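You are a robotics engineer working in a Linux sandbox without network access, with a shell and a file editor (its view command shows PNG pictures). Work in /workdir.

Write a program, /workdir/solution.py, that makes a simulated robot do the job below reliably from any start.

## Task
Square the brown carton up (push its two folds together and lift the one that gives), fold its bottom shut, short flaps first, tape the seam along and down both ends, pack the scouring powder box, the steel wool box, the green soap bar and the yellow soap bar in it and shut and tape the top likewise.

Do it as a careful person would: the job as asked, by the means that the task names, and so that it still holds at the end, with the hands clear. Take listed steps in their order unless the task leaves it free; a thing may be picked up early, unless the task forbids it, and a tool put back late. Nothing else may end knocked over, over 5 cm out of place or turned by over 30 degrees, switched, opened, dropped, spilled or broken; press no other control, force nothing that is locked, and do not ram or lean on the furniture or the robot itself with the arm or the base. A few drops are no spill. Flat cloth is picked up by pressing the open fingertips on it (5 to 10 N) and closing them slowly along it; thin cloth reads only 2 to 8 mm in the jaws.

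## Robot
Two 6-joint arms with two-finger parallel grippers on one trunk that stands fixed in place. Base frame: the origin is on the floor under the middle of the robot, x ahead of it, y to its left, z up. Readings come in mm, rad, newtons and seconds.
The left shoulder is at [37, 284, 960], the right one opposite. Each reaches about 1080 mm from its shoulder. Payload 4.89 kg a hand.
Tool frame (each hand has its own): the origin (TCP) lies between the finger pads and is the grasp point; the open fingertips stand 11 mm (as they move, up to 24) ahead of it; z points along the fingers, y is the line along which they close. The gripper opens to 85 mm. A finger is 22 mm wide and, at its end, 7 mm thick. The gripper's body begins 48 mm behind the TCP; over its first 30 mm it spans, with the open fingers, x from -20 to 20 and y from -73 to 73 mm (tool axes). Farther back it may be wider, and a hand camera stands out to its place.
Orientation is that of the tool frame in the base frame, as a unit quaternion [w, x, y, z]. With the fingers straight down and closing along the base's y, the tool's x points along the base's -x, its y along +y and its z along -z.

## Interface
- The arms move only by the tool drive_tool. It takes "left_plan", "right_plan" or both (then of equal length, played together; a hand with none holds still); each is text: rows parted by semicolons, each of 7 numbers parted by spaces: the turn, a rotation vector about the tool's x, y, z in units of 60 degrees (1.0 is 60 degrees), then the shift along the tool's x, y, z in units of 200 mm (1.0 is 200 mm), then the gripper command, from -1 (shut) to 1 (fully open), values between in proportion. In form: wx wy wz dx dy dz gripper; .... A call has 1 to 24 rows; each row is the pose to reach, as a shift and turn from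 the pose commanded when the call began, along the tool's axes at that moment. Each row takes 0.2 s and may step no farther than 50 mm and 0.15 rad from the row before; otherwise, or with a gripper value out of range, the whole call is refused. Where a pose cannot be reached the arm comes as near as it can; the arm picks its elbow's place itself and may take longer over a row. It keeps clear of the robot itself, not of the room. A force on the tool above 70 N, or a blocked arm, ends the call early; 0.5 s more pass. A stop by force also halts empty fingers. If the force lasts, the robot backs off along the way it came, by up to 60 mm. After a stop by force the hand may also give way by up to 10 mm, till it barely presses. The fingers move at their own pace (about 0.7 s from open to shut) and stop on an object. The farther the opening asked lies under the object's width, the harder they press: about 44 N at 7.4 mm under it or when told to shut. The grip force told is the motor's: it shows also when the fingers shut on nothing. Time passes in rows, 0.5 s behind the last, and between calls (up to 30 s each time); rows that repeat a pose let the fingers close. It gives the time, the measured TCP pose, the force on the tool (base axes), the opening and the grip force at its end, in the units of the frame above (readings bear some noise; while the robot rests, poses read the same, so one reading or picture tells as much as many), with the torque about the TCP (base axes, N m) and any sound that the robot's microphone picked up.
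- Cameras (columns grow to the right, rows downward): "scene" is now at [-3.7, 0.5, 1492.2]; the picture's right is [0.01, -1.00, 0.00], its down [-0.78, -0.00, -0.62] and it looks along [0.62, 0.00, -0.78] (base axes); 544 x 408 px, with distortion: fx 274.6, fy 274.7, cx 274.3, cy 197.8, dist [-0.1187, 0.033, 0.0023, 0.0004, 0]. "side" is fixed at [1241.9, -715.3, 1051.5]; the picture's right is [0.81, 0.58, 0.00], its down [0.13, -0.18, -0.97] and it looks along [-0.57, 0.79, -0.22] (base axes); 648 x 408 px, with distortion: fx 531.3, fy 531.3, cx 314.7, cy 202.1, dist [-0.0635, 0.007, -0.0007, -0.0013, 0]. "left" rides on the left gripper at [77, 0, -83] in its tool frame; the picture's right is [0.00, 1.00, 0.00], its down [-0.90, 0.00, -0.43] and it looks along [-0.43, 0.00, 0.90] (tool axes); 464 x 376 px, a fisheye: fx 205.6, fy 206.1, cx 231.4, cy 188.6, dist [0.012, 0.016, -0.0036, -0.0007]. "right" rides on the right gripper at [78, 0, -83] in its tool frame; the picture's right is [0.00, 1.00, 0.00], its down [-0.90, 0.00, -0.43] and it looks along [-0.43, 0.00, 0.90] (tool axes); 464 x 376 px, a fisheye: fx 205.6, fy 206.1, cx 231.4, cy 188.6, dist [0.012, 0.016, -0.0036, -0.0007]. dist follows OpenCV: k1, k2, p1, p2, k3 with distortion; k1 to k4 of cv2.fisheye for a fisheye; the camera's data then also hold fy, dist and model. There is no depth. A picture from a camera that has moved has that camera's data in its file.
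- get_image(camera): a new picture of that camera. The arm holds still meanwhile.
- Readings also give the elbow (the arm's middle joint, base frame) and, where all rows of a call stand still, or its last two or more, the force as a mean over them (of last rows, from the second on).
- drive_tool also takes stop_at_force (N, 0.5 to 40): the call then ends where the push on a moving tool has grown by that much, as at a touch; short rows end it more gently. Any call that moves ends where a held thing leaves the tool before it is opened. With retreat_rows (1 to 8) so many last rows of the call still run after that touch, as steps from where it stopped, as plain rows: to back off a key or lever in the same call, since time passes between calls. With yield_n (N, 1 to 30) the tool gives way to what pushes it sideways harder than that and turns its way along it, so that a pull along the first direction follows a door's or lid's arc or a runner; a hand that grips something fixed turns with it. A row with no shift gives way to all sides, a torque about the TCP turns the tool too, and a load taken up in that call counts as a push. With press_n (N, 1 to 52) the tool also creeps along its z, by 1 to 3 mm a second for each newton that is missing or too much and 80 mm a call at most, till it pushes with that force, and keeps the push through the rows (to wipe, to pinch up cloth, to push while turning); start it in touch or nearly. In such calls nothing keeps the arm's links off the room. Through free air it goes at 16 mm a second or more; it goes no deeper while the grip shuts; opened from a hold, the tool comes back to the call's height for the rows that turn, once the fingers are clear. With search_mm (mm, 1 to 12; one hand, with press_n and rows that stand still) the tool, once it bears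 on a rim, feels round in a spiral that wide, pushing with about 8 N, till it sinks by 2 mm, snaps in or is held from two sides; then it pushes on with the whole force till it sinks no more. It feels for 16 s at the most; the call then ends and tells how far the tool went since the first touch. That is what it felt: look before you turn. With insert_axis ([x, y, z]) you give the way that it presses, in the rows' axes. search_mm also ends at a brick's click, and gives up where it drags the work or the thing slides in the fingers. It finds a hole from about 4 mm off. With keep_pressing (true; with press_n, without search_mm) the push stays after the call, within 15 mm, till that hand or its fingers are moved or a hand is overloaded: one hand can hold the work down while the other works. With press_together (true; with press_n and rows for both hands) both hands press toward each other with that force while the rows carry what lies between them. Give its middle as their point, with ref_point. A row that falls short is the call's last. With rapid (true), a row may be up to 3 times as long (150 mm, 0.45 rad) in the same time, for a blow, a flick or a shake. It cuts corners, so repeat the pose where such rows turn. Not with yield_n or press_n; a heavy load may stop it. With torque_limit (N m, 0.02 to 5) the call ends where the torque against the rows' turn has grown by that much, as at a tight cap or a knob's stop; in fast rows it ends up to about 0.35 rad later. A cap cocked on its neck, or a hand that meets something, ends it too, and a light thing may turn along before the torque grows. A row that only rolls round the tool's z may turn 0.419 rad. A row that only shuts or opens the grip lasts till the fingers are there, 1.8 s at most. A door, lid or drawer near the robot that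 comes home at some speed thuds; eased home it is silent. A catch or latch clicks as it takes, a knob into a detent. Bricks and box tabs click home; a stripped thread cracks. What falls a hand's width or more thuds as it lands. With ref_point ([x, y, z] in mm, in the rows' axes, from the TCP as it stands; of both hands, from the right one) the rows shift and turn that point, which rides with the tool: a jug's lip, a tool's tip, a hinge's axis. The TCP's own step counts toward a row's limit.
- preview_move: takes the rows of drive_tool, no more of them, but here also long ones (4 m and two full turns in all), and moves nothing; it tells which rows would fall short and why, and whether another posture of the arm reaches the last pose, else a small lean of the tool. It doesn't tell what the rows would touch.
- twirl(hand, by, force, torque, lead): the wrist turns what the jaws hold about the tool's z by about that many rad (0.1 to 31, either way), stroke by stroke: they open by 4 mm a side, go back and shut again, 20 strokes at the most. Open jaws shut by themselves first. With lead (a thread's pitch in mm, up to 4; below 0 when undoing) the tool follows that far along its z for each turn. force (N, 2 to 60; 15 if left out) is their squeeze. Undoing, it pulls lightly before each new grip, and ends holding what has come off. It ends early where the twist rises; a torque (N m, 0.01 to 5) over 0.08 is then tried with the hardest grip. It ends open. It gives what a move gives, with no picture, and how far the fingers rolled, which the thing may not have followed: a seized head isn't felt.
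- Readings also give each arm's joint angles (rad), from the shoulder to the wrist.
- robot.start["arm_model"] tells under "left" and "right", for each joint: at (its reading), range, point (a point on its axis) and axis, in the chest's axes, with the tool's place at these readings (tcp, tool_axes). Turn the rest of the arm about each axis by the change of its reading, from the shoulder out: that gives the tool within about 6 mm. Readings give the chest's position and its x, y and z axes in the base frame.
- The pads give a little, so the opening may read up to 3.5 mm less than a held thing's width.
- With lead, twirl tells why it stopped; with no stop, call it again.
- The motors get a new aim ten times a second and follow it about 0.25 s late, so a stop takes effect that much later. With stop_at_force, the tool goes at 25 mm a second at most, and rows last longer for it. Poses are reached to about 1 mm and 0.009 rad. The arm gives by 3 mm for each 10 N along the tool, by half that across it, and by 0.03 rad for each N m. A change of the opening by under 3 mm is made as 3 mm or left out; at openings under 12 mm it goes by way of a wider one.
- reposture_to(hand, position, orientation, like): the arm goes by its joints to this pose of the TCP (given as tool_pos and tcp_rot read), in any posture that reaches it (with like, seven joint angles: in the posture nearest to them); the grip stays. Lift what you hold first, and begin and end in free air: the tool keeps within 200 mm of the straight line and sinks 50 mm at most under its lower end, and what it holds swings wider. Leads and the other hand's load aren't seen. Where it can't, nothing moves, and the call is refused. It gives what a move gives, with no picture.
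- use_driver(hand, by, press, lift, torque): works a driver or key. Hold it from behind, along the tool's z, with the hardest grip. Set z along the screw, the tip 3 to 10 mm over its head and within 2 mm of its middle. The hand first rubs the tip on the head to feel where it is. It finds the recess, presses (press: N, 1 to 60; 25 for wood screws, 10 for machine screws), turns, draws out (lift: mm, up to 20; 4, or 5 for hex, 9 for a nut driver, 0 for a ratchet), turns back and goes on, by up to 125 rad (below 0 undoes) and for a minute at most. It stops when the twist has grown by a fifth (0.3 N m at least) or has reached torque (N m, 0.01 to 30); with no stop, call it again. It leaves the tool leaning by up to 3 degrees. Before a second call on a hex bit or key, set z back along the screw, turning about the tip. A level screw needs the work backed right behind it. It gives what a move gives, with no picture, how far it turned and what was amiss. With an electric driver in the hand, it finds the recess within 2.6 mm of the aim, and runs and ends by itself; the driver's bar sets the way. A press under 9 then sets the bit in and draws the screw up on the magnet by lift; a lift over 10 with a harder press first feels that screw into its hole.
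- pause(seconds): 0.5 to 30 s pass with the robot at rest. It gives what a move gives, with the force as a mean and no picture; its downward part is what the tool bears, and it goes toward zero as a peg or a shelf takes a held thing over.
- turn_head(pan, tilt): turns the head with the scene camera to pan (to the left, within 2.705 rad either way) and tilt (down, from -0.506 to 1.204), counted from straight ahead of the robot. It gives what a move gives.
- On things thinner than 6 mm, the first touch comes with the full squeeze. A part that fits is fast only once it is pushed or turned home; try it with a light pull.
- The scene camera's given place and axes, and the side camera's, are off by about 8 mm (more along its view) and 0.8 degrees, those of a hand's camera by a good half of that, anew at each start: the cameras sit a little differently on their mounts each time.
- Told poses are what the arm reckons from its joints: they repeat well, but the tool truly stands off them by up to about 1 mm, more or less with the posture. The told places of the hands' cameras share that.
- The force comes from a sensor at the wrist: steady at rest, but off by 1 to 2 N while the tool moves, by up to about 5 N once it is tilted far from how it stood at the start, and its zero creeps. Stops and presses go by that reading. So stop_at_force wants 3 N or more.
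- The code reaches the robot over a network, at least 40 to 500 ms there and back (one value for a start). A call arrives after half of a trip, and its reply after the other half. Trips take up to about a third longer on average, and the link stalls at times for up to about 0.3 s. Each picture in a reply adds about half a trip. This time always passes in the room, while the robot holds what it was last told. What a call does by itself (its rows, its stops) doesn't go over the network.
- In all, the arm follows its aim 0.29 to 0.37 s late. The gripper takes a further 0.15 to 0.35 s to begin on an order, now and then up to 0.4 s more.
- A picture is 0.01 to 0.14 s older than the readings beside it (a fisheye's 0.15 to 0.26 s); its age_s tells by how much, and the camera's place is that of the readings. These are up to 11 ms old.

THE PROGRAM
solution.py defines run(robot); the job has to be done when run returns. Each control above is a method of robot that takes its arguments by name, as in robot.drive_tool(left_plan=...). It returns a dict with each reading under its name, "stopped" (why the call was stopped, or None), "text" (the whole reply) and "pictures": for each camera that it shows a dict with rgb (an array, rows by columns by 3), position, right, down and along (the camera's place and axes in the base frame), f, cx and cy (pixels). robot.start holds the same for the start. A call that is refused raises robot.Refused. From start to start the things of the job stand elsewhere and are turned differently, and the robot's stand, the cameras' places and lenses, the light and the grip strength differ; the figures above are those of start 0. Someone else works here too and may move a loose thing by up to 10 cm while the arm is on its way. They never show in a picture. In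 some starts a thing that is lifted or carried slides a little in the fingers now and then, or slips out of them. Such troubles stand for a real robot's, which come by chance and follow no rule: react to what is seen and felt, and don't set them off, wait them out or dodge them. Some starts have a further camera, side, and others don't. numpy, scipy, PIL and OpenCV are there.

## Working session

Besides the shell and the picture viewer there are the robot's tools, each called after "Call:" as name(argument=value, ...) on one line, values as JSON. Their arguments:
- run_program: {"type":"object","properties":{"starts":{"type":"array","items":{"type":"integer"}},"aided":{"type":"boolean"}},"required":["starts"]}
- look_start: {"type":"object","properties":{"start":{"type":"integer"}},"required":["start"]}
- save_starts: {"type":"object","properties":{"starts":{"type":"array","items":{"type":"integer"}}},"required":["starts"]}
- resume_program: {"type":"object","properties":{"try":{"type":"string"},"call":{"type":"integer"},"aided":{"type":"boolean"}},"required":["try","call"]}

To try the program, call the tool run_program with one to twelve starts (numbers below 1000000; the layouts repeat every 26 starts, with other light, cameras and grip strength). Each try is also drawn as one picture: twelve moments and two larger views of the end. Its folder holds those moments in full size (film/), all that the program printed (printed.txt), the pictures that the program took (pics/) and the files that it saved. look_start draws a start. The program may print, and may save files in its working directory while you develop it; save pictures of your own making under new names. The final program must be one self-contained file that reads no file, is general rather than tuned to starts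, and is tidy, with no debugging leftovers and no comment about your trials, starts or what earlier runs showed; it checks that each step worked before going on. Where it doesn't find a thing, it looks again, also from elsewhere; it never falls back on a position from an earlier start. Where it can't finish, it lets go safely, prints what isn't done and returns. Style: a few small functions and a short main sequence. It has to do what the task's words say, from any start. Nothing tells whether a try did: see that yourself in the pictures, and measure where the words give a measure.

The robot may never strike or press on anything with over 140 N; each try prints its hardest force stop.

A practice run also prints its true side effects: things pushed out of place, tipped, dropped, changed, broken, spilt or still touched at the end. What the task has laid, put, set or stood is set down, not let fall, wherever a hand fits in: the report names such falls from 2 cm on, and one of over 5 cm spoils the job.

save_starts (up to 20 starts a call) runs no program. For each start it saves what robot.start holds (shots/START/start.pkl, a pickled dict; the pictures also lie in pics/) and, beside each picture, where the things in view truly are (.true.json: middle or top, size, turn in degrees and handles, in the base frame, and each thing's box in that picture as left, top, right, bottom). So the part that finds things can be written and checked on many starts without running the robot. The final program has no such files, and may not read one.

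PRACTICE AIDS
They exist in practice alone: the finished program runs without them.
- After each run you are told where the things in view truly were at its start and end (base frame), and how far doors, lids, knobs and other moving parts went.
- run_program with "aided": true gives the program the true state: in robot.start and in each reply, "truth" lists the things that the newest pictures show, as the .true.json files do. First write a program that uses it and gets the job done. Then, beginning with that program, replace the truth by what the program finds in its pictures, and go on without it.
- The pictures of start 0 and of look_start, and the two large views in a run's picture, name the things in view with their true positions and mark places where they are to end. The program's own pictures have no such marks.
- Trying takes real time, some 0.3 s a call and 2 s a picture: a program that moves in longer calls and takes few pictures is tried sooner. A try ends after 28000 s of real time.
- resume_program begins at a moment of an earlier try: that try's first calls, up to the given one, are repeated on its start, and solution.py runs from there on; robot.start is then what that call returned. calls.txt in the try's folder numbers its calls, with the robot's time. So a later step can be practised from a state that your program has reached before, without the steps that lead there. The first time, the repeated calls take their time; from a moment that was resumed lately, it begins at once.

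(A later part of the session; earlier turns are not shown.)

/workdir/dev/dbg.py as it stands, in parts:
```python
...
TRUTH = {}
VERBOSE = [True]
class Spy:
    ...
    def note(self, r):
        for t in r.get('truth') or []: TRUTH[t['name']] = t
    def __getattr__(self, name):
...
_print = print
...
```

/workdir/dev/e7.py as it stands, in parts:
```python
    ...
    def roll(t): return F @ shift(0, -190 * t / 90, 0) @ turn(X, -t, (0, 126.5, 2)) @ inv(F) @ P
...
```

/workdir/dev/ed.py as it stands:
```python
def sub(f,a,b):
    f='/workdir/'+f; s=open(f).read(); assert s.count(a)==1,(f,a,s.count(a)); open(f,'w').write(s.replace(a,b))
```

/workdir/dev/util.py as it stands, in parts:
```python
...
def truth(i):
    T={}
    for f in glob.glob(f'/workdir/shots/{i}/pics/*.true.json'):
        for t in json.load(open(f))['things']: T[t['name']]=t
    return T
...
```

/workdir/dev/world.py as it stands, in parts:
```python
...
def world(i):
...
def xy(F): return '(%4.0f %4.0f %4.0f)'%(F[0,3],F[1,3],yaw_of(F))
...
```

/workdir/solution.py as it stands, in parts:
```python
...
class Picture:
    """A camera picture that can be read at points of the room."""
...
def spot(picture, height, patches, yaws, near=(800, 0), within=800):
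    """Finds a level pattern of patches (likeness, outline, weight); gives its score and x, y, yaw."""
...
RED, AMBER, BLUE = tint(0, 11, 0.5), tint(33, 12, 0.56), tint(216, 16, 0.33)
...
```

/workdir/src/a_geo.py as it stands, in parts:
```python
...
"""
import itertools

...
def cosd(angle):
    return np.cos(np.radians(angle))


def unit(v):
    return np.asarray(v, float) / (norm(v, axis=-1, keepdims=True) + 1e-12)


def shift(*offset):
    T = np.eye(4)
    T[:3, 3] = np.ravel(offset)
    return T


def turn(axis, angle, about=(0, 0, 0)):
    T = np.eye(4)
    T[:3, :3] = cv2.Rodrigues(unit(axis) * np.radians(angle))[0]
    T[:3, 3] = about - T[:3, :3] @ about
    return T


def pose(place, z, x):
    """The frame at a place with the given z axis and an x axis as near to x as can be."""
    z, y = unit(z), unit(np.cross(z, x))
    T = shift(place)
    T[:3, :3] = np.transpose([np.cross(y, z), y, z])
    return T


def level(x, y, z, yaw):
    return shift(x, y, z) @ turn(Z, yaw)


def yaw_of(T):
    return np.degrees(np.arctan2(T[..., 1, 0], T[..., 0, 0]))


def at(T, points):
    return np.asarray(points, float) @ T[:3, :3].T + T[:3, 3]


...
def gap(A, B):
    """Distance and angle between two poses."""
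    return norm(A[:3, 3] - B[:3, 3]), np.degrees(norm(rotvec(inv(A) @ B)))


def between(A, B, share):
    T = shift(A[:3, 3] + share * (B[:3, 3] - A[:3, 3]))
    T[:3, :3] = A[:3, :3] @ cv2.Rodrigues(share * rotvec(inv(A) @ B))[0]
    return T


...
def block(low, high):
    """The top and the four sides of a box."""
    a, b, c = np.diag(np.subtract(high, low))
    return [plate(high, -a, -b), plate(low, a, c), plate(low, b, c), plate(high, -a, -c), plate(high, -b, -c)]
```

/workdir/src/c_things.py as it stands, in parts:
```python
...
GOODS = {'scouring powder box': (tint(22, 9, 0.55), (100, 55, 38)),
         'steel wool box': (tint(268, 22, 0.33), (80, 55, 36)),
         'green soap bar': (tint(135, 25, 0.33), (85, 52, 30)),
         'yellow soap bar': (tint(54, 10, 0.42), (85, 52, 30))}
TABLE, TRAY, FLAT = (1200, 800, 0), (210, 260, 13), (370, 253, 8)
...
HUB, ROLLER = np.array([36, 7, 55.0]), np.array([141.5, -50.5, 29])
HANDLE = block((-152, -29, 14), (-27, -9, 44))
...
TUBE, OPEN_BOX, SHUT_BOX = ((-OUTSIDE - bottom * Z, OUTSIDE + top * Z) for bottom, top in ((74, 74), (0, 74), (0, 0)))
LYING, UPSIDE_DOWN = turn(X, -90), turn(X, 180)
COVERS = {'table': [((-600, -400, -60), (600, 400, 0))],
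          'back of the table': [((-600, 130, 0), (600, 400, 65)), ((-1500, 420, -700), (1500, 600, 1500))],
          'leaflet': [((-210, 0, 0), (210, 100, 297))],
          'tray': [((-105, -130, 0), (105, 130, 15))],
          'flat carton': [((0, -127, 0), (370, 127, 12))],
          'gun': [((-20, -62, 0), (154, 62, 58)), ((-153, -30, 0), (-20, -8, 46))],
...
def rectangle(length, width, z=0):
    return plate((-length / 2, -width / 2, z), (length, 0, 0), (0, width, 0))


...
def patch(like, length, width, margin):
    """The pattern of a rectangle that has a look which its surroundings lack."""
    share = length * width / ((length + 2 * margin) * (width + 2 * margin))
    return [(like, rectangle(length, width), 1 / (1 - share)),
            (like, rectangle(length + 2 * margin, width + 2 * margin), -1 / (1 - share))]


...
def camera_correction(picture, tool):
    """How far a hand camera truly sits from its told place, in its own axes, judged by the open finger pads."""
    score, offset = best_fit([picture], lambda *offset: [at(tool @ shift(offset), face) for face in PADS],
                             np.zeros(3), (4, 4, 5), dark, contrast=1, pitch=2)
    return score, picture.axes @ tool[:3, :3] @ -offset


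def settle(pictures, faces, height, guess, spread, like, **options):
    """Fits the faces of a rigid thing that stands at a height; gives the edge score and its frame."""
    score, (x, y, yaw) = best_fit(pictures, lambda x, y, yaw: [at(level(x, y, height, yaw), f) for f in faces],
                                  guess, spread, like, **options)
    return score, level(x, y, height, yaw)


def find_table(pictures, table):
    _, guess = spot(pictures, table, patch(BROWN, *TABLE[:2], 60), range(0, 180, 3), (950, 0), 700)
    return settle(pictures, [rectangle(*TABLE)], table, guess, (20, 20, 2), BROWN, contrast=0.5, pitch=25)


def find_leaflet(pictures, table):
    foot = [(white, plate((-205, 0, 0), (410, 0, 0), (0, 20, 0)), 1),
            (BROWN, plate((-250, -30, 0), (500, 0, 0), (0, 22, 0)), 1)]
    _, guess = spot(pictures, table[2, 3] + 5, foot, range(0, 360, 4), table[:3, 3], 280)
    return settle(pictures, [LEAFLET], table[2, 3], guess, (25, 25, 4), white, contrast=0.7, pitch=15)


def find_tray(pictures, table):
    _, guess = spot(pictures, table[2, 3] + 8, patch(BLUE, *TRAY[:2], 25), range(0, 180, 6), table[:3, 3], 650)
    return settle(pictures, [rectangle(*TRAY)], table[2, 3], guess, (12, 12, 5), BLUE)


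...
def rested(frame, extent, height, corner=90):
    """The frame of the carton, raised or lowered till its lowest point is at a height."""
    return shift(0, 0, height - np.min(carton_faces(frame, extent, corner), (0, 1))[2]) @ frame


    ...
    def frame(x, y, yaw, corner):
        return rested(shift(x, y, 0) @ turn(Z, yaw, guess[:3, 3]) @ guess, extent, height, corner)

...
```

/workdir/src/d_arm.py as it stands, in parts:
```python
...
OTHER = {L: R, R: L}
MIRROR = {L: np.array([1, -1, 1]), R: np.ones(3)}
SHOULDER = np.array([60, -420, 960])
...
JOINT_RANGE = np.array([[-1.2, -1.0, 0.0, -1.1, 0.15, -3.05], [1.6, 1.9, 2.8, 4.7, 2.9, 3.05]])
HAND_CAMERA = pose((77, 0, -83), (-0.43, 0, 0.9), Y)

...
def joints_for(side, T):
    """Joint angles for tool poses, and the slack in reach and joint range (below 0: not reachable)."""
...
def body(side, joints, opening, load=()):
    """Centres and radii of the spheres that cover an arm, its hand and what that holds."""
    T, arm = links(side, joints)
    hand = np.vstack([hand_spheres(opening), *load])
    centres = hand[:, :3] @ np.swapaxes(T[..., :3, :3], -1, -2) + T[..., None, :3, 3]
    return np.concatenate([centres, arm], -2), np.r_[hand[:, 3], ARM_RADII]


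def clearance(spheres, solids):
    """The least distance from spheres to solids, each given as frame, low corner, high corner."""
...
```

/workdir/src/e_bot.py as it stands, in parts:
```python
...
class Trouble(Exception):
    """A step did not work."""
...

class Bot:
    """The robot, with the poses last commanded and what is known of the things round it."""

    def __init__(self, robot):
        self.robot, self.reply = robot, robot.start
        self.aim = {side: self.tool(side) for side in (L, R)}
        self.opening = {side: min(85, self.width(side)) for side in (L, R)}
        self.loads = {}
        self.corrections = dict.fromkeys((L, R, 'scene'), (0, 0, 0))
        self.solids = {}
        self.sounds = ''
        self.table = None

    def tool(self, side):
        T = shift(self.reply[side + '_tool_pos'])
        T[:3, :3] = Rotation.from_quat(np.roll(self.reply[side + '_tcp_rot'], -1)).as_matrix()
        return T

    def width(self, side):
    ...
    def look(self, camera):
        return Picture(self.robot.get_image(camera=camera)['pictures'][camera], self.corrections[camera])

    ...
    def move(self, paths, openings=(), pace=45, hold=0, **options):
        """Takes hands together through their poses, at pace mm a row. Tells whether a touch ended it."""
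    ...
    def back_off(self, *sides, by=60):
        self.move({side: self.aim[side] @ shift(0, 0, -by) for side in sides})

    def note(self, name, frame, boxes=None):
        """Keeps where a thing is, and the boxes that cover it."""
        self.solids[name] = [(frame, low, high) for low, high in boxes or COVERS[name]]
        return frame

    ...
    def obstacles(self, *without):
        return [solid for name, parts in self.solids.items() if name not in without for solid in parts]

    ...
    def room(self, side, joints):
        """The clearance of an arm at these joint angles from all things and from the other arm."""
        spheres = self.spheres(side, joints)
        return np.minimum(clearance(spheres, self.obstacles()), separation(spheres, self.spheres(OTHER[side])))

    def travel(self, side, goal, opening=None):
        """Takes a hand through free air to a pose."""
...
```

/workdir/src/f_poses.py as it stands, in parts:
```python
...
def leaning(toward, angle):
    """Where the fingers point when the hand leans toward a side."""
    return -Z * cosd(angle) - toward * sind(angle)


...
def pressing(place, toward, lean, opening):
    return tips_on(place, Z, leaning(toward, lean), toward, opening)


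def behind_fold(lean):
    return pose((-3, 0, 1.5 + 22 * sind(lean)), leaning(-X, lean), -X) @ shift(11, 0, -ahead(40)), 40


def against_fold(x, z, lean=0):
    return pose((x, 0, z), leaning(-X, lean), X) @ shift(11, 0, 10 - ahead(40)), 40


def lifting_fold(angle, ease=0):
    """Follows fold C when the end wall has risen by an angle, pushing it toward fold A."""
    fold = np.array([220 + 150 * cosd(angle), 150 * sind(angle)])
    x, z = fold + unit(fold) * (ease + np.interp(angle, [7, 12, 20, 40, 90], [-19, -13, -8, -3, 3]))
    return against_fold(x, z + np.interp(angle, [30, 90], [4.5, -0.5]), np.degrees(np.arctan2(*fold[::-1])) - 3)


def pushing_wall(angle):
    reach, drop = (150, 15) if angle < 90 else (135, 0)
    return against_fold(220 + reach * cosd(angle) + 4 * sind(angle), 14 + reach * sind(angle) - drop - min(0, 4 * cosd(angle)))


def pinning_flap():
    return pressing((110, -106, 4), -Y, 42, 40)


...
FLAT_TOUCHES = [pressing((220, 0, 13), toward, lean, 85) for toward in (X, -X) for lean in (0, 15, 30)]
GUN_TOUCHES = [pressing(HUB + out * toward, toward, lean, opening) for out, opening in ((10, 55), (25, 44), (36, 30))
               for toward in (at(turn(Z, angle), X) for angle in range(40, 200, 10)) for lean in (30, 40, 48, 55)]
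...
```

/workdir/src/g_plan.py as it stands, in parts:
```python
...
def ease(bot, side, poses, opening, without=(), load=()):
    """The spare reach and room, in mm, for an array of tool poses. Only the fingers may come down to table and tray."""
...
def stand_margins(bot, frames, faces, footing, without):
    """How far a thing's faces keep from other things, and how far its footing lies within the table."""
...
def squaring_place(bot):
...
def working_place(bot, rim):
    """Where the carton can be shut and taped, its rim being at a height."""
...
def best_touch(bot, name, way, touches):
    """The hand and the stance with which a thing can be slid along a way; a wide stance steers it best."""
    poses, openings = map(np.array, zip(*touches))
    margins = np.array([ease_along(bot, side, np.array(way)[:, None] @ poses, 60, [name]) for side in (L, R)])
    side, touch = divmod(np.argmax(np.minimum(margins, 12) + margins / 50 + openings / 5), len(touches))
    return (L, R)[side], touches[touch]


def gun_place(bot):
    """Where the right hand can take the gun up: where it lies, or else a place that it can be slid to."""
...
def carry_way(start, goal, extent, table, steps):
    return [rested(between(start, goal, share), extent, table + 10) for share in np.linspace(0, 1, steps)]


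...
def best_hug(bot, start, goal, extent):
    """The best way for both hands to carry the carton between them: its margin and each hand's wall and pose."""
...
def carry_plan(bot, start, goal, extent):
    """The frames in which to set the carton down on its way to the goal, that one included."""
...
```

```bash
cd /workdir && cat >> dev/world.py <<'E'
def why(bot,s,T,o,without=(),load=(),lim=35):
    j,sl=joints_for(s,T); c,r=body(s,j,o,load); out='sl%.0f'%sl
    for n,so in bot.solids.items():
        if n in without: continue
        d=clearance((c[:,None],r[:,None]),so); d[:8]+=100*(n in('table','tray'))
        if d.min()<lim: out+=' %s:%.0f#%d'%(n[:8],d.min(),d.argmin())
    return out
E
cat > tmp/p9.py <<'E'
exec(open('/workdir/dev/world.py').read())
for i in (4,21,6):
    bot,w=world(i); T=truth(i)
    if 'carton leaflet' in T: t=T['carton leaflet']; bot.note('leaflet',level(*t['centre'][:2],bot.table,t['yaw'])@shift(0,-96,0)@turn(X,-25))
    F=squaring_place(bot); del bot.solids['flat carton']
    bot.note('carton',F@shift(110,0,79)@LYING,[TUBE]); G=bot.frame('gun')
    s=L if i==6 else R
    for az in ((70,80,90,100) if i==6 else (90,105,120,135)):
        t=at(turn(Z,az),X); print(i,az,' | '.join('%d %s'%(l,why(bot,s,G@pressing(HUB+36*t,t,l,30)[0],30,['gun'])) for l in (40,48,55)))
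E
python3 tmp/p9.py
```

```text
4 90 40 sl-19 carton:-15#30 | 48 sl-6 carton:-51#30 | 55 sl-0 table:33#16 carton:-85#30
4 105 40 sl-6 carton:-17#30 | 48 sl9 carton:-53#30 | 55 sl17 table:33#16 carton:-87#30
4 120 40 sl-6 carton:-14#30 | 48 sl9 carton:-51#30 | 55 sl17 table:33#16 carton:-53#30
4 135 40 sl-20 carton:4#30 | 48 sl-6 carton:-5#30 | 55 sl1 table:33#16 carton:2#30
21 90 40 sl-39 carton:-9#30 | 48 sl-28 carton:-45#30 | 55 sl-25 carton:-62#29
21 105 40 sl-15 carton:-16#30 | 48 sl-2 carton:-52#30 | 55 sl4 table:33#16 carton:-84#30
21 120 40 sl-4 carton:-17#30 | 48 sl11 carton:-53#30 | 55 sl18 table:33#16 carton:-83#30
21 135 40 sl-7 carton:-9#30 | 48 sl8 carton:-30#30 | 55 sl15 table:33#16 carton:-30#30
6 70 40 sl-3 leaflet:10#28 | 48 sl13 leaflet:-12#28 | 55 sl21 table:33#16 back of :20#28 leaflet:-32#28
6 80 40 sl-3 carton:16#30 | 48 sl13 leaflet:20#28 carton:2#30 | 55 sl21 table:33#16 back of :28#28 leaflet:4#28 carton:-2#30
6 90 40 sl-9 carton:-7#30 | 48 sl6 carton:-29#30 | 55 sl13 table:33#16 carton:-36#30
6 100 40 sl-21 carton:-14#30 | 48 sl-8 carton:-50#30 | 55 sl-2 table:33#16 carton:-67#30
```

```bash
cd /workdir && cat > tmp/p8.py <<'E'
exec(open('/workdir/dev/world.py').read())
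for i in (0,1,2,4,5,6,8,11,13,14,15,21):
    bot,w=world(i); T=truth(i)
    if 'carton leaflet' in T: t=T['carton leaflet']; bot.note('leaflet',level(*t['centre'][:2],bot.table,t['yaw'])@shift(0,-96,0)@turn(X,-25))
    F=bot.note('flat carton',squaring_place(bot)); H=bot.frame('gun')
    def rep(tag,D):
        G=bot.frame('gun')
        if D is G: return
        way=[between(G,D,s) for s in (0,.5,1)]
        s,(P,o)=best_touch(bot,'gun',way,GUN_TOUCHES)
        print(i,tag,xy(G),xy(D),s,o,ease(bot,s,np.array(way)@P,o,['gun']).round(),'grasp',ease(bot,R,D[None]@GRASP,50,['gun']).round(),np.round(stand_margins(bot, np.array(way), block(*COVERS['gun'][0]) + HANDLE, rectangle(160, 60), ['gun'])).ravel()); bot.note('gun',D)
    rep('flat',gun_place(bot)); del bot.solids['flat carton']
    bot.note('carton',F@shift(110,0,79)@LYING,[TUBE]); B=bot.note('carton',rested(working_place(bot,177)@UPSIDE_DOWN,TUBE,bot.table),[TUBE])
    rep('  work',gun_place(bot))
    bot.note('carton',rested(working_place(bot,103),SHUT_BOX,bot.table),[SHUT_BOX]); D=bot.frame('gun'); rep('  back',between(H,D,25/gap(H,D)[0]))
E
python3 tmp/p8.py
```

```text
0 flat (1032   25   63) (1023  -50   50) left 55 [17. 23. 19.] grasp [6.] [ 22.  26.  28. 159. 122.  86.]
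0   back (1023  -50   50) (1029    0   59) left 55 [11. 18. 22.] grasp [-22.] [103.  95.  67.  86. 110. 135.]
1 flat (1152 -357   38) (1082 -473   12) right 30 [ 6. 16. 19.] grasp [39.] [ 62.  44.  73. 166.  98.  35.]
1   back (1082 -473   12) (1139 -378   33) right 30 [31. 28. 18.] grasp [-38.] [222. 157.  98.  35.  86. 141.]
2 flat (1078   39   86) (1031  -82   56) left 44 [18. 22. 18.] grasp [-7.] [ 60.  31.  18. 169. 105.  46.]
2   work (1031  -82   56) ( 971  -95   63) right 55 [13. 24. 29.] grasp [37.] [119.  95.  72.  46.  39.  31.]
2   back ( 971  -95   63) (1062   20   83) left 55 [19. 28.  9.] grasp [-114.] [ 48.  75.  77.  31.  89. 148.]
4 flat (1110  -70   90) (1051 -165   48) right 30 [12. 17. 15.] grasp [6.] [ 72.  62.  32. 160. 107.  61.]
4   back (1051 -165   48) (1097  -91   80) right 30 [ 9. 11.  8.] grasp [-118.] [122. 118.  85.  61.  96. 138.]
5 flat (1021   27   84) (1020  -55   56) right 55 [18. 23. 24.] grasp [-1.] [ 36.  24.  27. 160. 116.  76.]
5   work (1020  -55   56) ( 961  -89   65) right 55 [14. 25. 29.] grasp [42.] [118. 101.  82.  76.  57.  39.]
5   back ( 961  -89   65) (1009    5   80) left 55 [23. 26. 14.] grasp [-51.] [ 53.  65.  56.  39.  87. 136.]
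6 flat (1106    3   83) ( 977  -28   67) left 30 [10. 23. 17.] grasp [9.] [ 72.   2.   2. 174. 150. 128.]
6   work ( 977  -28   67) ( 964  -90   62) right 30 [11. 26. 28.] grasp [20.] [ 39.  34.  41. 128.  96.  65.]
6   back ( 964  -90   62) (1085  -11   80) left 55 [-3. 26. -4.] grasp [-121.] [ 33.  76.  85.  65. 110. 157.]
8 flat (1068  193   97) ( 942  111   57) left 55 [32. 36. 31.] grasp [10.] [ 39.  28.   2. 157. 118.  85.]
8   work ( 942  111   57) ( 970   54   46) left 55 [26. 26. 22.] grasp [24.] [58. 69. 89. 85. 59. 33.]
8   back ( 970   54   46) (1054  173   90) left 55 [41. 48. 45.] grasp [-176.] [ 76. 102.  53.  33.  79. 137.]
11 flat (1098   89  105) (1002  -24   57) left 55 [14. 30. 24.] grasp [1.] [ 73.  40.   2. 150.  94.  37.]
11   back (1002  -24   57) (1082   70   97) left 55 [20. 24. 19.] grasp [-187.] [ 71.  99.  93.  37.  84. 132.]
13 flat (1032   91   91) (1025  -33   51) left 55 [33. 32. 22.] grasp [-3.] [ 46.  25.  24. 152.  86.  30.]
13   work (1025  -33   51) ( 957  -30   62) right 55 [12. 25. 28.] grasp [38.] [131. 100.  72.  30.  31.  32.]
13   back ( 957  -30   62) (1019   69   86) left 55 [37. 45. 32.] grasp [-96.] [ 58.  76.  62.  32.  79. 130.]
14 flat (1047  -74   79) (1036 -127   50) right 55 [25. 27. 26.] grasp [12.] [ 56.  45.  34. 132. 103.  80.]
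14   back (1036 -127   50) (1042  -98   66) right 55 [24. 24. 22.] grasp [-24.] [139. 123. 103.  80.  91. 105.]
15 flat (1090  196  112) ( 969   86   47) left 55 [36. 34. 25.] grasp [10.] [ 72.  43.   2. 119.  70.  32.]
15   back ( 969   86   47) (1072  179  102) left 55 [37. 45. 35.] grasp [-230.] [ 70. 114.  87.  32.  63. 106.]
21 flat (1100  -64   78) (1053 -166   42) right 30 [13. 18. 16.] grasp [17.] [ 63.  63.  36. 162. 108.  62.]
21   back (1053 -166   42) (1090  -87   70) right 30 [15. 22.  6.] grasp [-84.] [129. 129.  83.  62.  97. 137.]
```

```bash
cd /workdir && cat > src/h_look.py <<'E'
# ---------------------------------------------------------------- looking

PARKED = {L: pose((440, 330, 1090), (0.45, -0.3, -0.85), -X), R: pose((470, -420, 1090), (0.45, 0.3, -0.85), -X)}
FINDERS = {'tray': (find_tray, 0.4), 'flat carton': (find_flat_carton, 0.45), 'gun': (find_gun, 0.5),
           **{name: (functools.partial(find_good, name), 0.4) for name in GOODS}}


def aim_camera(bot, side, target, distance, swing):
    """Takes a hand to where its camera looks down at a target, swung round by an angle from its shoulder's side."""
    home = unit((SHOULDER * MIRROR[side] - target) * (1, 1, 0))
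    options = np.array(list(itertools.product(range(-60, 61, 20), range(-5, 56, 10), (0, 60, 120))))
    sights = [(leaning(at(turn(Z, swing + round_by), home), lean), distance + more) for round_by, lean, more in options]
    poses = np.array([pose(target - far * sight, sight, home) @ turn(Y, 13) @ shift(-HAND_CAMERA) for sight, far in sights])
    joints, slack = joints_for(side, poses)
    margins = np.minimum(np.minimum(slack, bot.room(side, joints)), 45)
    bot.travel(side, poses[np.argmax(margins - abs(options - (0, 30, 0)) @ (0.1, 0.2, 0.1))],
               None if side in bot.loads else 85)


def views(bot, sides, target, distance):
    """Gives pictures of a target by the hands' cameras, each time from elsewhere."""
    for swing in (0, 35, -35):
        for side in sides:
            aim_camera(bot, side, target, distance + 2 * abs(swing), swing)
        yield [bot.look(side) for side in sides]


def middle(bot, name):
    frame, low, high = bot.solids[name][0]
    return at(frame, np.add(low, high) / 2)


def nearer_hand(place):
    return L if place[1] > 0 else R


def locate(bot, names, distance):
    """Finds things anew, round the places where they were last."""
    target = middle(bot, names[0])
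    for pictures in views(bot, [nearer_hand(target)], target, distance):
        found = {name: FINDERS[name][0](pictures, bot.table, middle(bot, name), 200) for name in names}
        for name, (score, frame) in found.items():
            if score > FINDERS[name][1]:
                bot.note(name, frame)
        names = [name for name in names if bot.frame(name) is not found[name][1]]
        if not names:
            return
    raise Trouble(f'the {names[0]} is not to be seen')


def locate_carton(bot, corner=90, doubt=2):
    """Finds the erected carton anew; gives the angle at its fold A, for which a guess and a doubt are given."""
    guess, *extent = bot.solids['carton'][0]
    for pictures in views(bot, (L, R), middle(bot, 'carton'), 400):
        score, frame, found = max((find_carton(pictures, bot.table, guess, extent, corner, (wide, doubt))
                                   for wide in (8, 45)), key=lambda result: result[0])
        if score > 0.35:
            bot.note('carton', frame, [extent])
            return found
    raise Trouble('the carton is not to be seen')


def feel_table(bot):
    """The height of the table, felt at a bare place."""
    places = at(bot.frame('table'), list(itertools.product(range(-560, 300, 30), range(-360, 130, 30), [0])))
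    poses = np.array([pressing(place, -X, 15, 20)[0] for place in places])
    margins = np.array([np.minimum(ease(bot, side, poses, 20), clearance((places[:, None], 0), bot.obstacles('table')))
                        for side in (L, R)])
    hand, best = divmod(margins.argmax(), len(places))
    side = (L, R)[hand]
    bot.travel(side, shift(40 * Z) @ poses[best], 20)
    if not bot.move({side: shift(-40 * Z) @ poses[best]}, stop_at_force=4):
        raise Trouble('the table is not to be felt')
    height = bot.table + bot.aim[side][2, 3] - poses[best, 2, 3]
    bot.rise(side)
    bot.travel(side, PARKED[side], 85)
    return height


def map_table(bot, pictures):
    table = find_table(pictures, bot.table)[1]
    leaflet = find_leaflet(pictures, table)[1]
    if table[:3, 1] @ leaflet[:3, 1] < 0:
        table = table @ turn(Z, 180)
    bot.note('back of the table', bot.note('table', table))
    bot.note('leaflet', leaflet @ turn(X, -25))
    for name, (find, _) in FINDERS.items():
        near = (middle(bot, 'tray'), 150) if name in GOODS else (table[:3, 3], 600)
        bot.note(name, find(pictures[:1] if name == 'gun' else pictures, bot.table, *near)[1])


def survey(bot):
    bot.move({side: shift((1090 - bot.aim[side][2, 3]) * Z) @ bot.aim[side] for side in (L, R)})
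    bot.move(PARKED)
    bot.robot.turn_head(pan=0, tilt=0.8)
    for side in (L, R):
        sights = [(Picture(bot.robot.start['pictures'][side]), tool_pose(bot.robot.start, side)), (bot.look(side), bot.tool(side))]
        bot.corrections[side] = max((camera_correction(*sight) for sight in sights), key=lambda result: result[0])[1]
    pictures = [bot.look(camera) for camera in ('scene', L, R)]
    map_table(bot, pictures)
    bot.table = feel_table(bot)
    map_table(bot, pictures)


E
cat > src/i_square.py <<'E'
# ---------------------------------------------------------------- sliding things, squaring and turning the carton


def take_stances(bot, frame, beat, back=0, up=0):
    """Takes the hands of a beat through free air to their stances, drawn back along the fingers or raised."""
    for side, (T, opening) in beat.items():
        bot.travel(side, shift(up * Z) @ frame @ T @ shift(-back * Z), opening)


def play(bot, frame, beats, **options):
    """Takes the hands through beats that are told in a frame."""
    return bot.move({side: [frame @ beat[side][0] for beat in beats] for side in beats[0]}, **options)


def press_down(bot, side, within, depth):
    """Lowers a hand till it touches, and then by a depth more."""
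    if not bot.move({side: shift(-within * Z) @ bot.aim[side]}, stop_at_force=4):
        raise Trouble(f'the {side} hand found nothing to press on')
    bot.move({side: shift(-depth * Z) @ bot.aim[side]})


def slide(bot, name, goal, touches, distance):
    """Slides a thing over the table to a goal under two fingertips, and finds it anew."""
    way = [between(bot.frame(name), goal, share) for share in np.linspace(0, 1, 5)]
    side, (touch, opening) = best_touch(bot, name, way, touches)
    bot.travel(OTHER[side], PARKED[OTHER[side]])
    take_stances(bot, way[0], {side: (touch, opening)}, up=15)
    press_down(bot, side, 35, 5)
    depth = shift((bot.aim[side] - way[0] @ touch)[2, 3] * Z)
    bot.move({side: [depth @ frame @ touch for frame in way]}, pace=15)
    bot.rise(side, 20)
    locate(bot, [name], distance)


def lay_carton_ready(bot):
    locate(bot, ['tray', *GOODS], 330)
    locate(bot, ['flat carton'], 400)
    goal = squaring_place(bot)
    for _ in range(3):
        if max(np.divide(gap(bot.frame('flat carton'), goal), (10, 3))) > 1:
            slide(bot, 'flat carton', goal, FLAT_TOUCHES, 400)


def bring_gun_in_reach(bot):
    locate(bot, ['gun'], 300)
    goal = gun_place(bot)
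    if gap(bot.frame('gun'), goal)[0] > 10:
        slide(bot, 'gun', goal, GUN_TOUCHES, 300)


def open_carton(bot):
    """Pushes the two folds together and lifts the one that gives."""
    frame = bot.frame('flat carton')
    start = {L: behind_fold(0, 5), R: against_fold(382, 11.5)}
    take_stances(bot, frame, start, up=30)
    play(bot, frame, [start], pace=15)
    play(bot, frame, [{L: behind_fold(0)}])
    if not play(bot, frame, [{R: against_fold(350, 11.5)}], stop_at_force=5):
        raise Trouble('the fingers missed the folds')
    felt = frame @ shift(((inv(frame) @ bot.aim[R])[0, 3] - 381) * X)
    play(bot, felt, [{R: against_fold(370 - push, z)} for push, z in ((6, 12), (12, 23), (25, 23))], pace=3, hold=2)
    play(bot, frame, [{L: behind_fold(np.interp(angle, [35, 75], [0, 15])), R: (inv(frame) @ felt @ lifting_fold(angle)[0], 40)}
                      for angle in (12, 16, 20, 25, 30, 40, 50, 60, 68, 75)], pace=20)
    play(bot, felt, [{R: lifting_fold(angle, ease)} for angle, ease in ((75, 10), (55, 30), (30, 35))], pace=30)
    bot.back_off(L, R)
    del bot.solids['flat carton']
    bot.note('carton', frame @ shift(180, 0, 79) @ LYING, [TUBE])


def square_carton(bot):
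    """Pins a flap and leans the walls well past upright, till they stay square."""
    corner = locate_carton(bot, 25, 10)
    for _ in range(3):
        frame = shift((bot.table - bot.frame('carton')[2, 3]) * Z) @ bot.frame('carton') @ inv(LYING)
        frame = frame @ shift((-110 - 77 * cosd(corner)) * X)
        take_stances(bot, frame, {L: pinning_flap()}, back=40, up=8)
        take_stances(bot, frame @ shift(20 * X), {R: pushing_wall(corner)})
        play(bot, shift(8 * Z) @ frame, [{L: pinning_flap()}])
        press_down(bot, L, 20, 6)
        for start in (corner, 85) if corner < 80 else (corner,):
            play(bot, frame, [{R: pushing_wall(angle)} for angle in np.linspace(start, 137, 15)], hold=1)
            play(bot, frame, [{R: pushing_wall(angle)} for angle in np.linspace(130, 72, 7)])
        bot.back_off(L, R)
        corner = locate_carton(bot, 88, 5) if bot.note('carton', frame @ shift(110, 0, 79) @ LYING, [TUBE]) is not None else 0
        if corner > 86:
            return
    raise Trouble('the carton does not stay square')


def carry_carton(bot, goal):
    """Takes the carton between the fingertips of both hands and sets it down in another frame."""
    def hands(frames, out):
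        return {side: [frame @ shift(out * wall) @ T for frame in frames] for side, (wall, T) in hugs.items()}

    start, *extent = bot.solids['carton'][0]
    margin, hugs = best_hug(bot, start, goal, extent)
    if margin < -10:
        raise Trouble('the hands cannot take the carton between them')
    for side, (T,) in hands([start], 25).items():
        bot.travel(side, T, 40)
    bot.move(hands([start], -2.5), pace=6, hold=2)
    bot.move(hands(carry_way(start, goal, extent, bot.table, 10), -2.5), pace=20)
    bot.move(hands([goal], -2.5), pace=4, hold=1)
    bot.move(hands([goal], 25), pace=8)
    bot.note('carton', goal, [extent])


def stand_carton(bot, attitude, rim):
    """Brings the carton to where it can be shut and taped, turned as given, its rim at a height."""
    extent = bot.solids['carton'][0][1:]
    goal = rested(working_place(bot, rim) @ attitude, extent, bot.table)
    for stop in carry_plan(bot, bot.frame('carton'), goal, extent):
        carry_carton(bot, stop)
        locate_carton(bot)
        if max(np.divide(gap(bot.frame('carton'), stop), (20, 8))) > 1:
            raise Trouble('the carton did not come to stand where it was set')


E
python3 - <<'E'
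exec(open('/workdir/dev/ed.py').read())
sub('src/a_geo.py','import itertools','import functools\nimport itertools')
sub('src/d_arm.py','HAND_CAMERA = pose((77, 0, -83), (-0.43, 0, 0.9), Y)','HAND_CAMERA = np.array([77, 0, -83])')
sub('src/c_things.py','''def find_tray(pictures, table):
    _, guess = spot(pictures, table[2, 3] + 8, patch(BLUE, *TRAY[:2], 25), range(0, 180, 6), table[:3, 3], 650)
    return settle(pictures, [rectangle(*TRAY)], table[2, 3], guess, (12, 12, 5), BLUE)''','''def find_tray(pictures, height, near, within):
    _, guess = spot(pictures, height + 8, patch(BLUE, *TRAY[:2], 25), range(0, 180, 6), near, within)
    return settle(pictures, [rectangle(*TRAY)], height, guess, (12, 12, 5), BLUE)''')
sub('src/e_bot.py','''    def tool(self, side):
        T = shift(self.reply[side + '_tool_pos'])
        T[:3, :3] = Rotation.from_quat(np.roll(self.reply[side + '_tcp_rot'], -1)).as_matrix()
        return T
''','''    def tool(self, side):
        return tool_pose(self.reply, side)
''')
sub('src/e_bot.py','''class Bot:''','''def tool_pose(reply, side):
    T = shift(reply[side + '_tool_pos'])
    T[:3, :3] = Rotation.from_quat(np.roll(reply[side + '_tcp_rot'], -1)).as_matrix()
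    return T


class Bot:''')
sub('src/e_bot.py','self.table = None','self.table = 740  # the usual height of a table, till it is felt')
sub('src/e_bot.py','''    def note(''','''    def rise(self, side, by=60):
        self.move({side: shift(by * Z) @ self.aim[side]})

    def note(''')
sub('src/f_poses.py','''def behind_fold(lean):
    return pose((-3, 0,''','''def behind_fold(lean, off=0):
    return pose((-3 - off, 0,''')
sub('src/i_square.py','''        corner = locate_carton(bot, 88, 5) if bot.note('carton', frame @ shift(110, 0, 79) @ LYING, [TUBE]) is not None else 0
''','''        bot.note('carton', frame @ shift(110, 0, 79) @ LYING, [TUBE])
        corner = locate_carton(bot, 88, 5)
''')
E
cat > src/z_main.py <<'E'
# ---------------------------------------------------------------- the job

STEPS = [('look round', survey),
         ('lay the flat carton ready', lay_carton_ready),
         ('draw the tape gun nearer', bring_gun_in_reach),
         ('open the carton', open_carton),
         ('square the carton up', square_carton),
         ('turn its bottom up', stand_carton, UPSIDE_DOWN, 177),
         ('bring the tape gun in reach', bring_gun_in_reach),
         ]


def run(robot):
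    bot = Bot(robot)
    for name, step, *arguments in STEPS:
        step(bot, *arguments)
E
cat > dev/main.py <<'E'
import base64, traceback
class NP(pickle.Pickler): pass
def xy(F): return '(%.0f %.0f %.1f)' % (F[0, 3], F[1, 3], yaw_of(F))
def true_carton():
    g = lambda n: TRUTH.get('brown carton' + n)
    f, b, l, r = (g(n) for n in ('', ' back wall', ' left wall', ' right wall'))
    cs = [np.add(p['centre'], q['centre']) / 2 for p, q in ((f, b), (l, r)) if p and q]
    return np.mean(cs, 0) if cs else None, (l or r or {}).get('now')
def angles():
    return ' '.join('%s=%.0f' % (''.join(w[:2] for w in n.split()[2:4]), t['now']) for n, t in sorted(TRUTH.items()) if 'now' in t and abs(t['now']) > 2 and 'flap' in n)
def log(*a, loud=False):
    msg = ' '.join(map(str, a)); SPY[0].log.write(msg + '\n'); SPY[0].log.flush()
    if loud or VERBOSE[0]: _print(msg)
SPY = [None]
def wrap_finder(name, f):
    def g(*a):
        sc, F = f(*a); e = ''
        t = TRUTH.get({'tray': 'blue tray', 'gun': 'red tape gun', 'flat carton': 'brown carton'}.get(name, name))
        if t:
            D = inv(level(*t['centre'], t['yaw']) @ shift(-110 * (name == 'flat carton'), 0, 0)) @ F
            e = 'e(%.0f %.0f %.1f)' % (D[0, 3], D[1, 3], (yaw_of(D) + 45) % 90 - 45)
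        log('   find', name, '%.2f' % sc, xy(F), e); return sc, F
    return g
for _n in FINDERS: FINDERS[_n] = (wrap_finder(_n, FINDERS[_n][0]),) + FINDERS[_n][1:]
_fc = find_carton
def find_carton(*a):
    r = _fc(*a); c, an = true_carton()
    pickle.dump(([(p.data, p.eye) for p in a[0]], a[1:], r, dict(TRUTH)), open('carton_%03d.pkl' % SPY[0].n, 'wb'))
    log('   carton %.2f' % r[0], r[1][:3, 3], 'corner %.1f' % r[2], an, 'e', None if c is None else r[1][:3, 3] - c, angles()); return r
def run(robot):
    bot = Bot(Spy(robot)); SPY[0] = bot.robot
    if STATE: bot.__dict__.update(pickle.loads(base64.b64decode(STATE))); bot.robot.n = bot.calls
    for k, (name, step, *arguments) in enumerate(STEPS):
        if k < FIRST: continue
        bot.calls = bot.robot.n
        pickle.dump({a: b for a, b in bot.__dict__.items() if a not in ('robot', 'reply')}, open('state_%d.pkl' % k, 'wb'))
        log('STEP', k, name, 'call', bot.calls, 't=%.0f' % bot.reply['time'])
        if k > LAST: return
        try: PERFORM(bot, step, *arguments)
        except Trouble as t:
            log('FAILED step', k, name, 'call', bot.robot.n, t, traceback.format_exc().splitlines()[-5].strip()[:100], loud=True); return
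    log('ALL DONE t=%.0f' % bot.reply['time'], loud=True)
    bot.calls = bot.robot.n
    pickle.dump({a: b for a, b in bot.__dict__.items() if a not in ('robot', 'reply')}, open('state_%d.pkl' % len(STEPS), 'wb'))
PERFORM = globals().get('perform') or (lambda bot, step, *a: step(bot, *a))
E
cat > mk.py <<'E'
#!/usr/bin/env python3
# usage: mk.py [-v] [last] [run first]
import sys,glob,base64,pickle,py_compile
a=[x for x in sys.argv[1:] if x!='-v']; last=int(a[0]) if a else 99; st=''; first=0
if len(a)>1:
    d=sorted(glob.glob(f'/workdir/runs/{a[1]}*'))[0]; first=int(a[2]); b=open(f'{d}/state_{first}.pkl','rb').read(); st=base64.b64encode(b).decode(); print('resume',d.split('/')[-1],'call',pickle.loads(b)['calls'])
s=''.join(open(f).read() for f in sorted(glob.glob('/workdir/src/*.py'))+['/workdir/dev/dbg.py','/workdir/dev/main.py'])
open('/workdir/solution.py','w').write(s+f'FIRST,LAST,STATE={first},{last},{st!r}\nVERBOSE[0]={"-v" in sys.argv}\n'); py_compile.compile('/workdir/solution.py',doraise=True)
E
chmod +x mk.py; ./mk.py; python3 -c "
import time;t=time.time();import solution;print(time.time()-t)"; sed -i "s/        for t in r.get('truth') or \[\]: TRUTH/        if 'pictures' not in r or not r['pictures']: TRUTH.clear()\n        for t in r.get('truth') or []: TRUTH/" dev/dbg.py; ./mk.py; grep -n "TRUTH.clear" dev/dbg.py
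```

```text
0.4165167808532715
10:        if 'pictures' not in r or not r['pictures']: TRUTH.clear()
32:    TRUTH.clear()
```

Call:
run_program(starts=[0], aided=true)

```text
start 0: the program ran to its end; ended at 118 s after 50 calls; force stops 0; side effects: none; picture: runs/038_start0/film.png
truly, at the start (base frame, mm): brown carton middle [721.0, -1.0, 740.0], turned -21.0 degrees; scouring powder box middle [392.0, 129.0, 761.0], turned -12.0 degrees; brown carton inside top [705.0, -42.0, 816.0], turned -21.0 degrees; steel wool box middle [490.0, 111.0, 760.0], turned -8.0 degrees; green soap bar middle [368.0, 8.0, 757.0], turned -9.0 degrees; yellow soap bar middle [467.0, -11.0, 757.0], turned -14.0 degrees; brown carton back bottom flap middle [829.0, -137.0, 749.0], turned to 0.0 degrees (shut 90.0, open 0.0); blue tray middle [429.0, 59.0, 744.0], turned -11.0 degrees; brown carton front bottom flap middle [689.0, -84.0, 740.0], turned to 0.0 degrees (shut 90.0, open 0.0); brown carton right bottom flap middle [863.0, -146.0, 742.0], turned to -0.0 degrees (shut 90.0, open 0.0); brown carton left bottom flap middle [658.0, -67.0, 746.0], turned to 0.0 degrees (shut 90.0, open 0.0); checked towel middle [518.0, 438.0, 763.0], its own corners [[431.0, 485.0, 739.0], [526.0, 427.0, 739.0], [617.0, 388.0, 739.0], [498.0, 525.0, 739.0]], 23% lying open; brown carton left top flap middle [719.0, 91.0, 746.0], turned to 0.0 degrees (shut 90.0, open 0.0); brown carton left wall middle [688.0, 12.0, 746.0], turned to 2.0 degrees (shut 90.0, open 0.0); brown carton front top flap middle [753.0, 82.0, 740.0], turned to 0.0 degrees (shut 90.0, open 0.0); brown carton back wall middle [861.0, -55.0, 749.0], turned to 178.0 degrees (shut 90.0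, open 0.0)
truly, at the end (base frame, mm): scouring powder box middle [392.0, 129.0, 761.0], turned -12.0 degrees; brown carton inside top [667.0, -57.0, 816.0], turned -33.0 degrees; steel wool box middle [490.0, 111.0, 760.0], turned -8.0 degrees; green soap bar middle [368.0, 8.0, 757.0], turned -9.0 degrees; yellow soap bar middle [467.0, -11.0, 757.0], turned -14.0 degrees; brown carton left bottom flap middle [615.0, -71.0, 746.0], turned to 0.0 degrees (shut 90.0, open 0.0); brown carton front bottom flap middle [642.0, -94.0, 740.0], turned to 0.0 degrees (shut 90.0, open 0.0); brown carton left wall middle [662.0, 0.0, 746.0], turned to 2.0 degrees (shut 90.0, open 0.0); brown carton back bottom flap middle [767.0, -176.0, 749.0], turned to 0.0 degrees (shut 90.0, open 0.0); brown carton right bottom flap middle [799.0, -192.0, 742.0], turned to -0.0 degrees (shut 90.0, open 0.0); brown carton back wall middle [816.0, -102.0, 749.0], turned to 178.0 degrees (shut 90.0, open 0.0); brown carton left top flap middle [709.0, 71.0, 746.0], turned to 0.0 degrees (shut 90.0, open 0.0); brown carton front top flap middle [740.0, 55.0, 740.0], turned to 0.0 degrees (shut 90.0, open 0.0); blue tray middle [429.0, 59.0, 744.0], turned -11.0 degrees; brown carton right wall middle [846.0, -122.0, 742.0], turned to 2.0 degrees (shut 90.0, open 0.0); brown carton back top flap middle [865.0, -28.0, 749.0], turned to 0.0 degrees (shut 90.0, open 0.0)
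truly, parts that move: brown carton back bottom flap turns from 90 (shut) to 0 (open) degrees: 0 at the start, 0 to 0 on the way, 0 at the end; brown carton front bottom flap turns from 90 (shut) to 0 (open) degrees: 0 at the start, 0 to 0 on the way, 0 at the end; brown carton right bottom flap turns from 90 (shut) to 0 (open) degrees: -0 at the start, -0 to -0 on the way, -0 at the end; brown carton left bottom flap turns from 90 (shut) to 0 (open) degrees: 0 at the start, 0 to 0 on the way, 0 at the end; brown carton left top flap turns from 90 (shut) to 0 (open) degrees: 0 at the start, 0 to 0 on the way, 0 at the end; brown carton left wall turns from 90 (shut) to 0 (open) degrees: 2 at the start, 2 to 2 on the way, 2 at the end; brown carton front top flap turns from 90 (shut) to 0 (open) degrees: 0 at the start, 0 to 0 on the way, 0 at the end; brown carton back wall turns from 90 (shut) to 0 (open) degrees: 178 at the start, 178 to 178 on the way, 178 at the end
FAILED step 4 square the carton up call 50 left hand out of reach, approached as far as the arm can self.move({side: kept[1:] + [goal]})
```

```bash
cd /workdir && grep -v " look " runs/038_start0/log.txt | cut -c1-330
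```

```text
#1 t=1 | l3 [ 521  207 1090] F[-0.6  0.2  0. ] w85 | r3 [ 674 -348 1090] F[ 0.  -0.3 -0.2] w85  
#2 t=3 | l5 [ 440  330 1090] F[-0.1  1.2  0.4] w85 | r5 [ 470 -420 1089] F[-0.2  0.   0.5] w85  
   find tray 0.65 (424 63 168.4) e(-5 3 -0.6)
   find flat carton 0.78 (617 40 -21.3) e(-2 1 -0.3)
   find gun 0.81 (1032 24 62.5) 
   find scouring powder box 0.37 (392 132 77.9) e(-1 3 -0.1)
   find steel wool box 0.54 (491 111 82.6) e(1 -0 0.6)
   find green soap bar 0.52 (369 12 82.2) e(0 4 1.2)
   find yellow soap bar 0.47 (466 -11 78.5) e(-1 0 2.5)
#9 t=17 | l14 [ 271 -117  806] F[0.3 1.1 0.3] w20  
#10 t=19 | l2 [ 271 -117  764] F[0.  0.7 1.1] w20 touch  left hand out of reach, a: row 2 (row 2: the arm would meet the robot's body; short by 13.0 mm and 0.0 rad)
#11 t=20 | l2 [ 271 -117  823] F[ 0.1  0.5 -0.2] w20  
#12 t=24 | l14 [ 440  330 1091] F[ 0.3  1.1 -0.1] w85  
   find tray 0.72 (427 61 168.7) e(-3 2 -0.3)
   find flat carton 0.78 (619 40 -21.4) e(0 2 -0.4)
   find gun 0.81 (1033 25 63.5) 
   find scouring powder box 0.38 (394 134 78.5) e(1 6 0.5)
   find steel wool box 0.54 (491 111 83.5) e(1 0 1.5)
   find green soap bar 0.53 (369 11 83.3) e(0 3 2.3)
   find yellow soap bar 0.48 (466 -11 77.7) e(-1 -0 1.7)
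STEP 1 lay the flat carton ready call 12 t=24
#13 t=33 | l7 [393  94 979] F[0.  1.  0.8] w85  
   find tray 0.65 (429 58 168.8) e(-0 -1 -0.2)
   find scouring powder box 0.49 (394 129 77.3) e(2 1 -0.7)
   find steel wool box 0.77 (492 111 81.7) e(2 -0 -0.3)
   find green soap bar 0.49 (369 3 80.8) e(2 -5 -0.2)
   find yellow soap bar 0.43 (467 -17 76.0) e(1 -6 0.0)
#15 t=38 | r11 [ 724  -64 1042] F[ 0.1  0.2 -0.1] w85  
   find flat carton 0.75 (621 39 -21.7) e(3 1 -0.7)
#17 t=41 | l7 [ 440  330 1090] F[0.  0.7 0.3] w85  
#18 t=44 | r7 [823 -42 780] F[-0.1 -0.4  0.2] w85  
#19 t=46 | r1 [823 -41 763] F[ 0.3 -0.9  0.6] w85 touch 
#20 t=47 | r1 [823 -41 763] F[-1.9 -2.1  8.3] w86  
#21 t=49 | r9 [776 -87 762] F[3.  1.6 8.3] w86  
#22 t=50 | r1 [775 -88 778] F[-0.2 -0.6 -0.2] w85 stopped in row 1 (right hand): the held thing left the tool; the commanded pose is now the 
#23 t=51 | r1 [775 -88 778] F[-0.3 -0.5  0. ] w85  
#24 t=53 | r8 [ 726  -65 1042] F[-0.1  0.   0.1] w85  
   find flat carton 0.77 (602 41 -33.4) e(3 1 -0.4)
STEP 2 draw the tape gun nearer call 25 t=53
#26 t=58 | l17 [965 118 950] F[ 0.5  1.3 -0.1] w85  
   find gun 0.74 (1047 28 61.8) e(2 4 0.8)
#28 t=62 | r11 [ 470 -420 1090] F[-0.2  0.2  0.3] w85  
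#29 t=63 | l4 [1033   63  829] F[ 0.1  1.6 -1.2] w55  
#30 t=65 | l1 [1033   63  813] F[0.2 0.9 0.3] w55 touch 
#31 t=66 | l1 [1033   63  813] F[-1.2  1.3  6.8] w56  
#32 t=68 | l9 [1024   -6  813] F[-0.7  4.6  5.5] w56  
#33 t=69 | l1 [1024   -7  828] F[ 0.2  1.4 -0.4] w55  
#34 t=71 | l5 [981 120 950] F[ 0.2  1.3 -0.6] w85  
   find gun 0.71 (1028 -39 50.3) e(1 6 0.3)
STEP 3 open the carton call 35 t=71
#36 t=74 | l11 [586  51 791] F[0.1 0.5 0.3] w40  
#37 t=79 | r21 [ 930 -175  793] F[ 0.  -1.1  5.7] w41  
#38 t=81 | l3 [586  51 761] F[-0.1  1.   0.8] w40 | r3 [ 930 -174  770] F[-1.7  0.3 17. ] w44  
#39 t=82 | l1 [590  48 761] F[-1.6  0.4  0.3] w40 | r- [ 930 -174  769] F[-2.8  0.1 16.9] w45  
#40 t=83 | r1 [ 931 -173  771] F[-1.7 -1.2  3.9] w44 touch 
#41 t=86 | r16 [ 910 -162  773] F[ 2.2 -1.1  5.3] w44  
#42 t=90 | l14 [585  52 762] F[ 0.1  1.1 -0.4] w40 | r14 [ 833 -112  897] F[-0.4 -1.3  0.1] w40  
#43 t=92 | r7 [ 936 -179  835] F[-0.3 -0.3  0.2] w40  
#44 t=93 | l2 [573  61 821] F[0.1 0.3 0.1] w40 | r2 [ 928 -174  893] F[-0.3 -0.6 -0.8] w40  
STEP 4 square the carton up call 44 t=93
#45 t=97 | l8 [ 689  -14 1114] F[-0.5  0.5  0.2] w85  
#46 t=103 | r17 [ 598 -139 1069] F[-0.4 -0.2  0.2] w85  
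   carton 0.68 [753.9 -58.1 739.8] corner 1.3 2.0 e [-0.1  2.9 -4.2] 
   carton 0.62 [762.8 -64.  739.9] corner -1.3 2.0 e [ 8.8 -3.  -4.1] 
#49 t=116 | l24 [ 498 -121  808] F[-1.1  0.7 -0.2] w40  
#50 t=118 | l5 [ 586 -135  803] F[ 0.1  0.1 -0.6] w40   left hand out of reach, a: row 5 (row 5: the arm would meet the other arm; short by 22.0 mm and 0.14 rad)
FAILED step 4 square the carton up call 50 left hand out of reach, approached as far as the arm can self.move({side: kept[1:] + [goal]})
```

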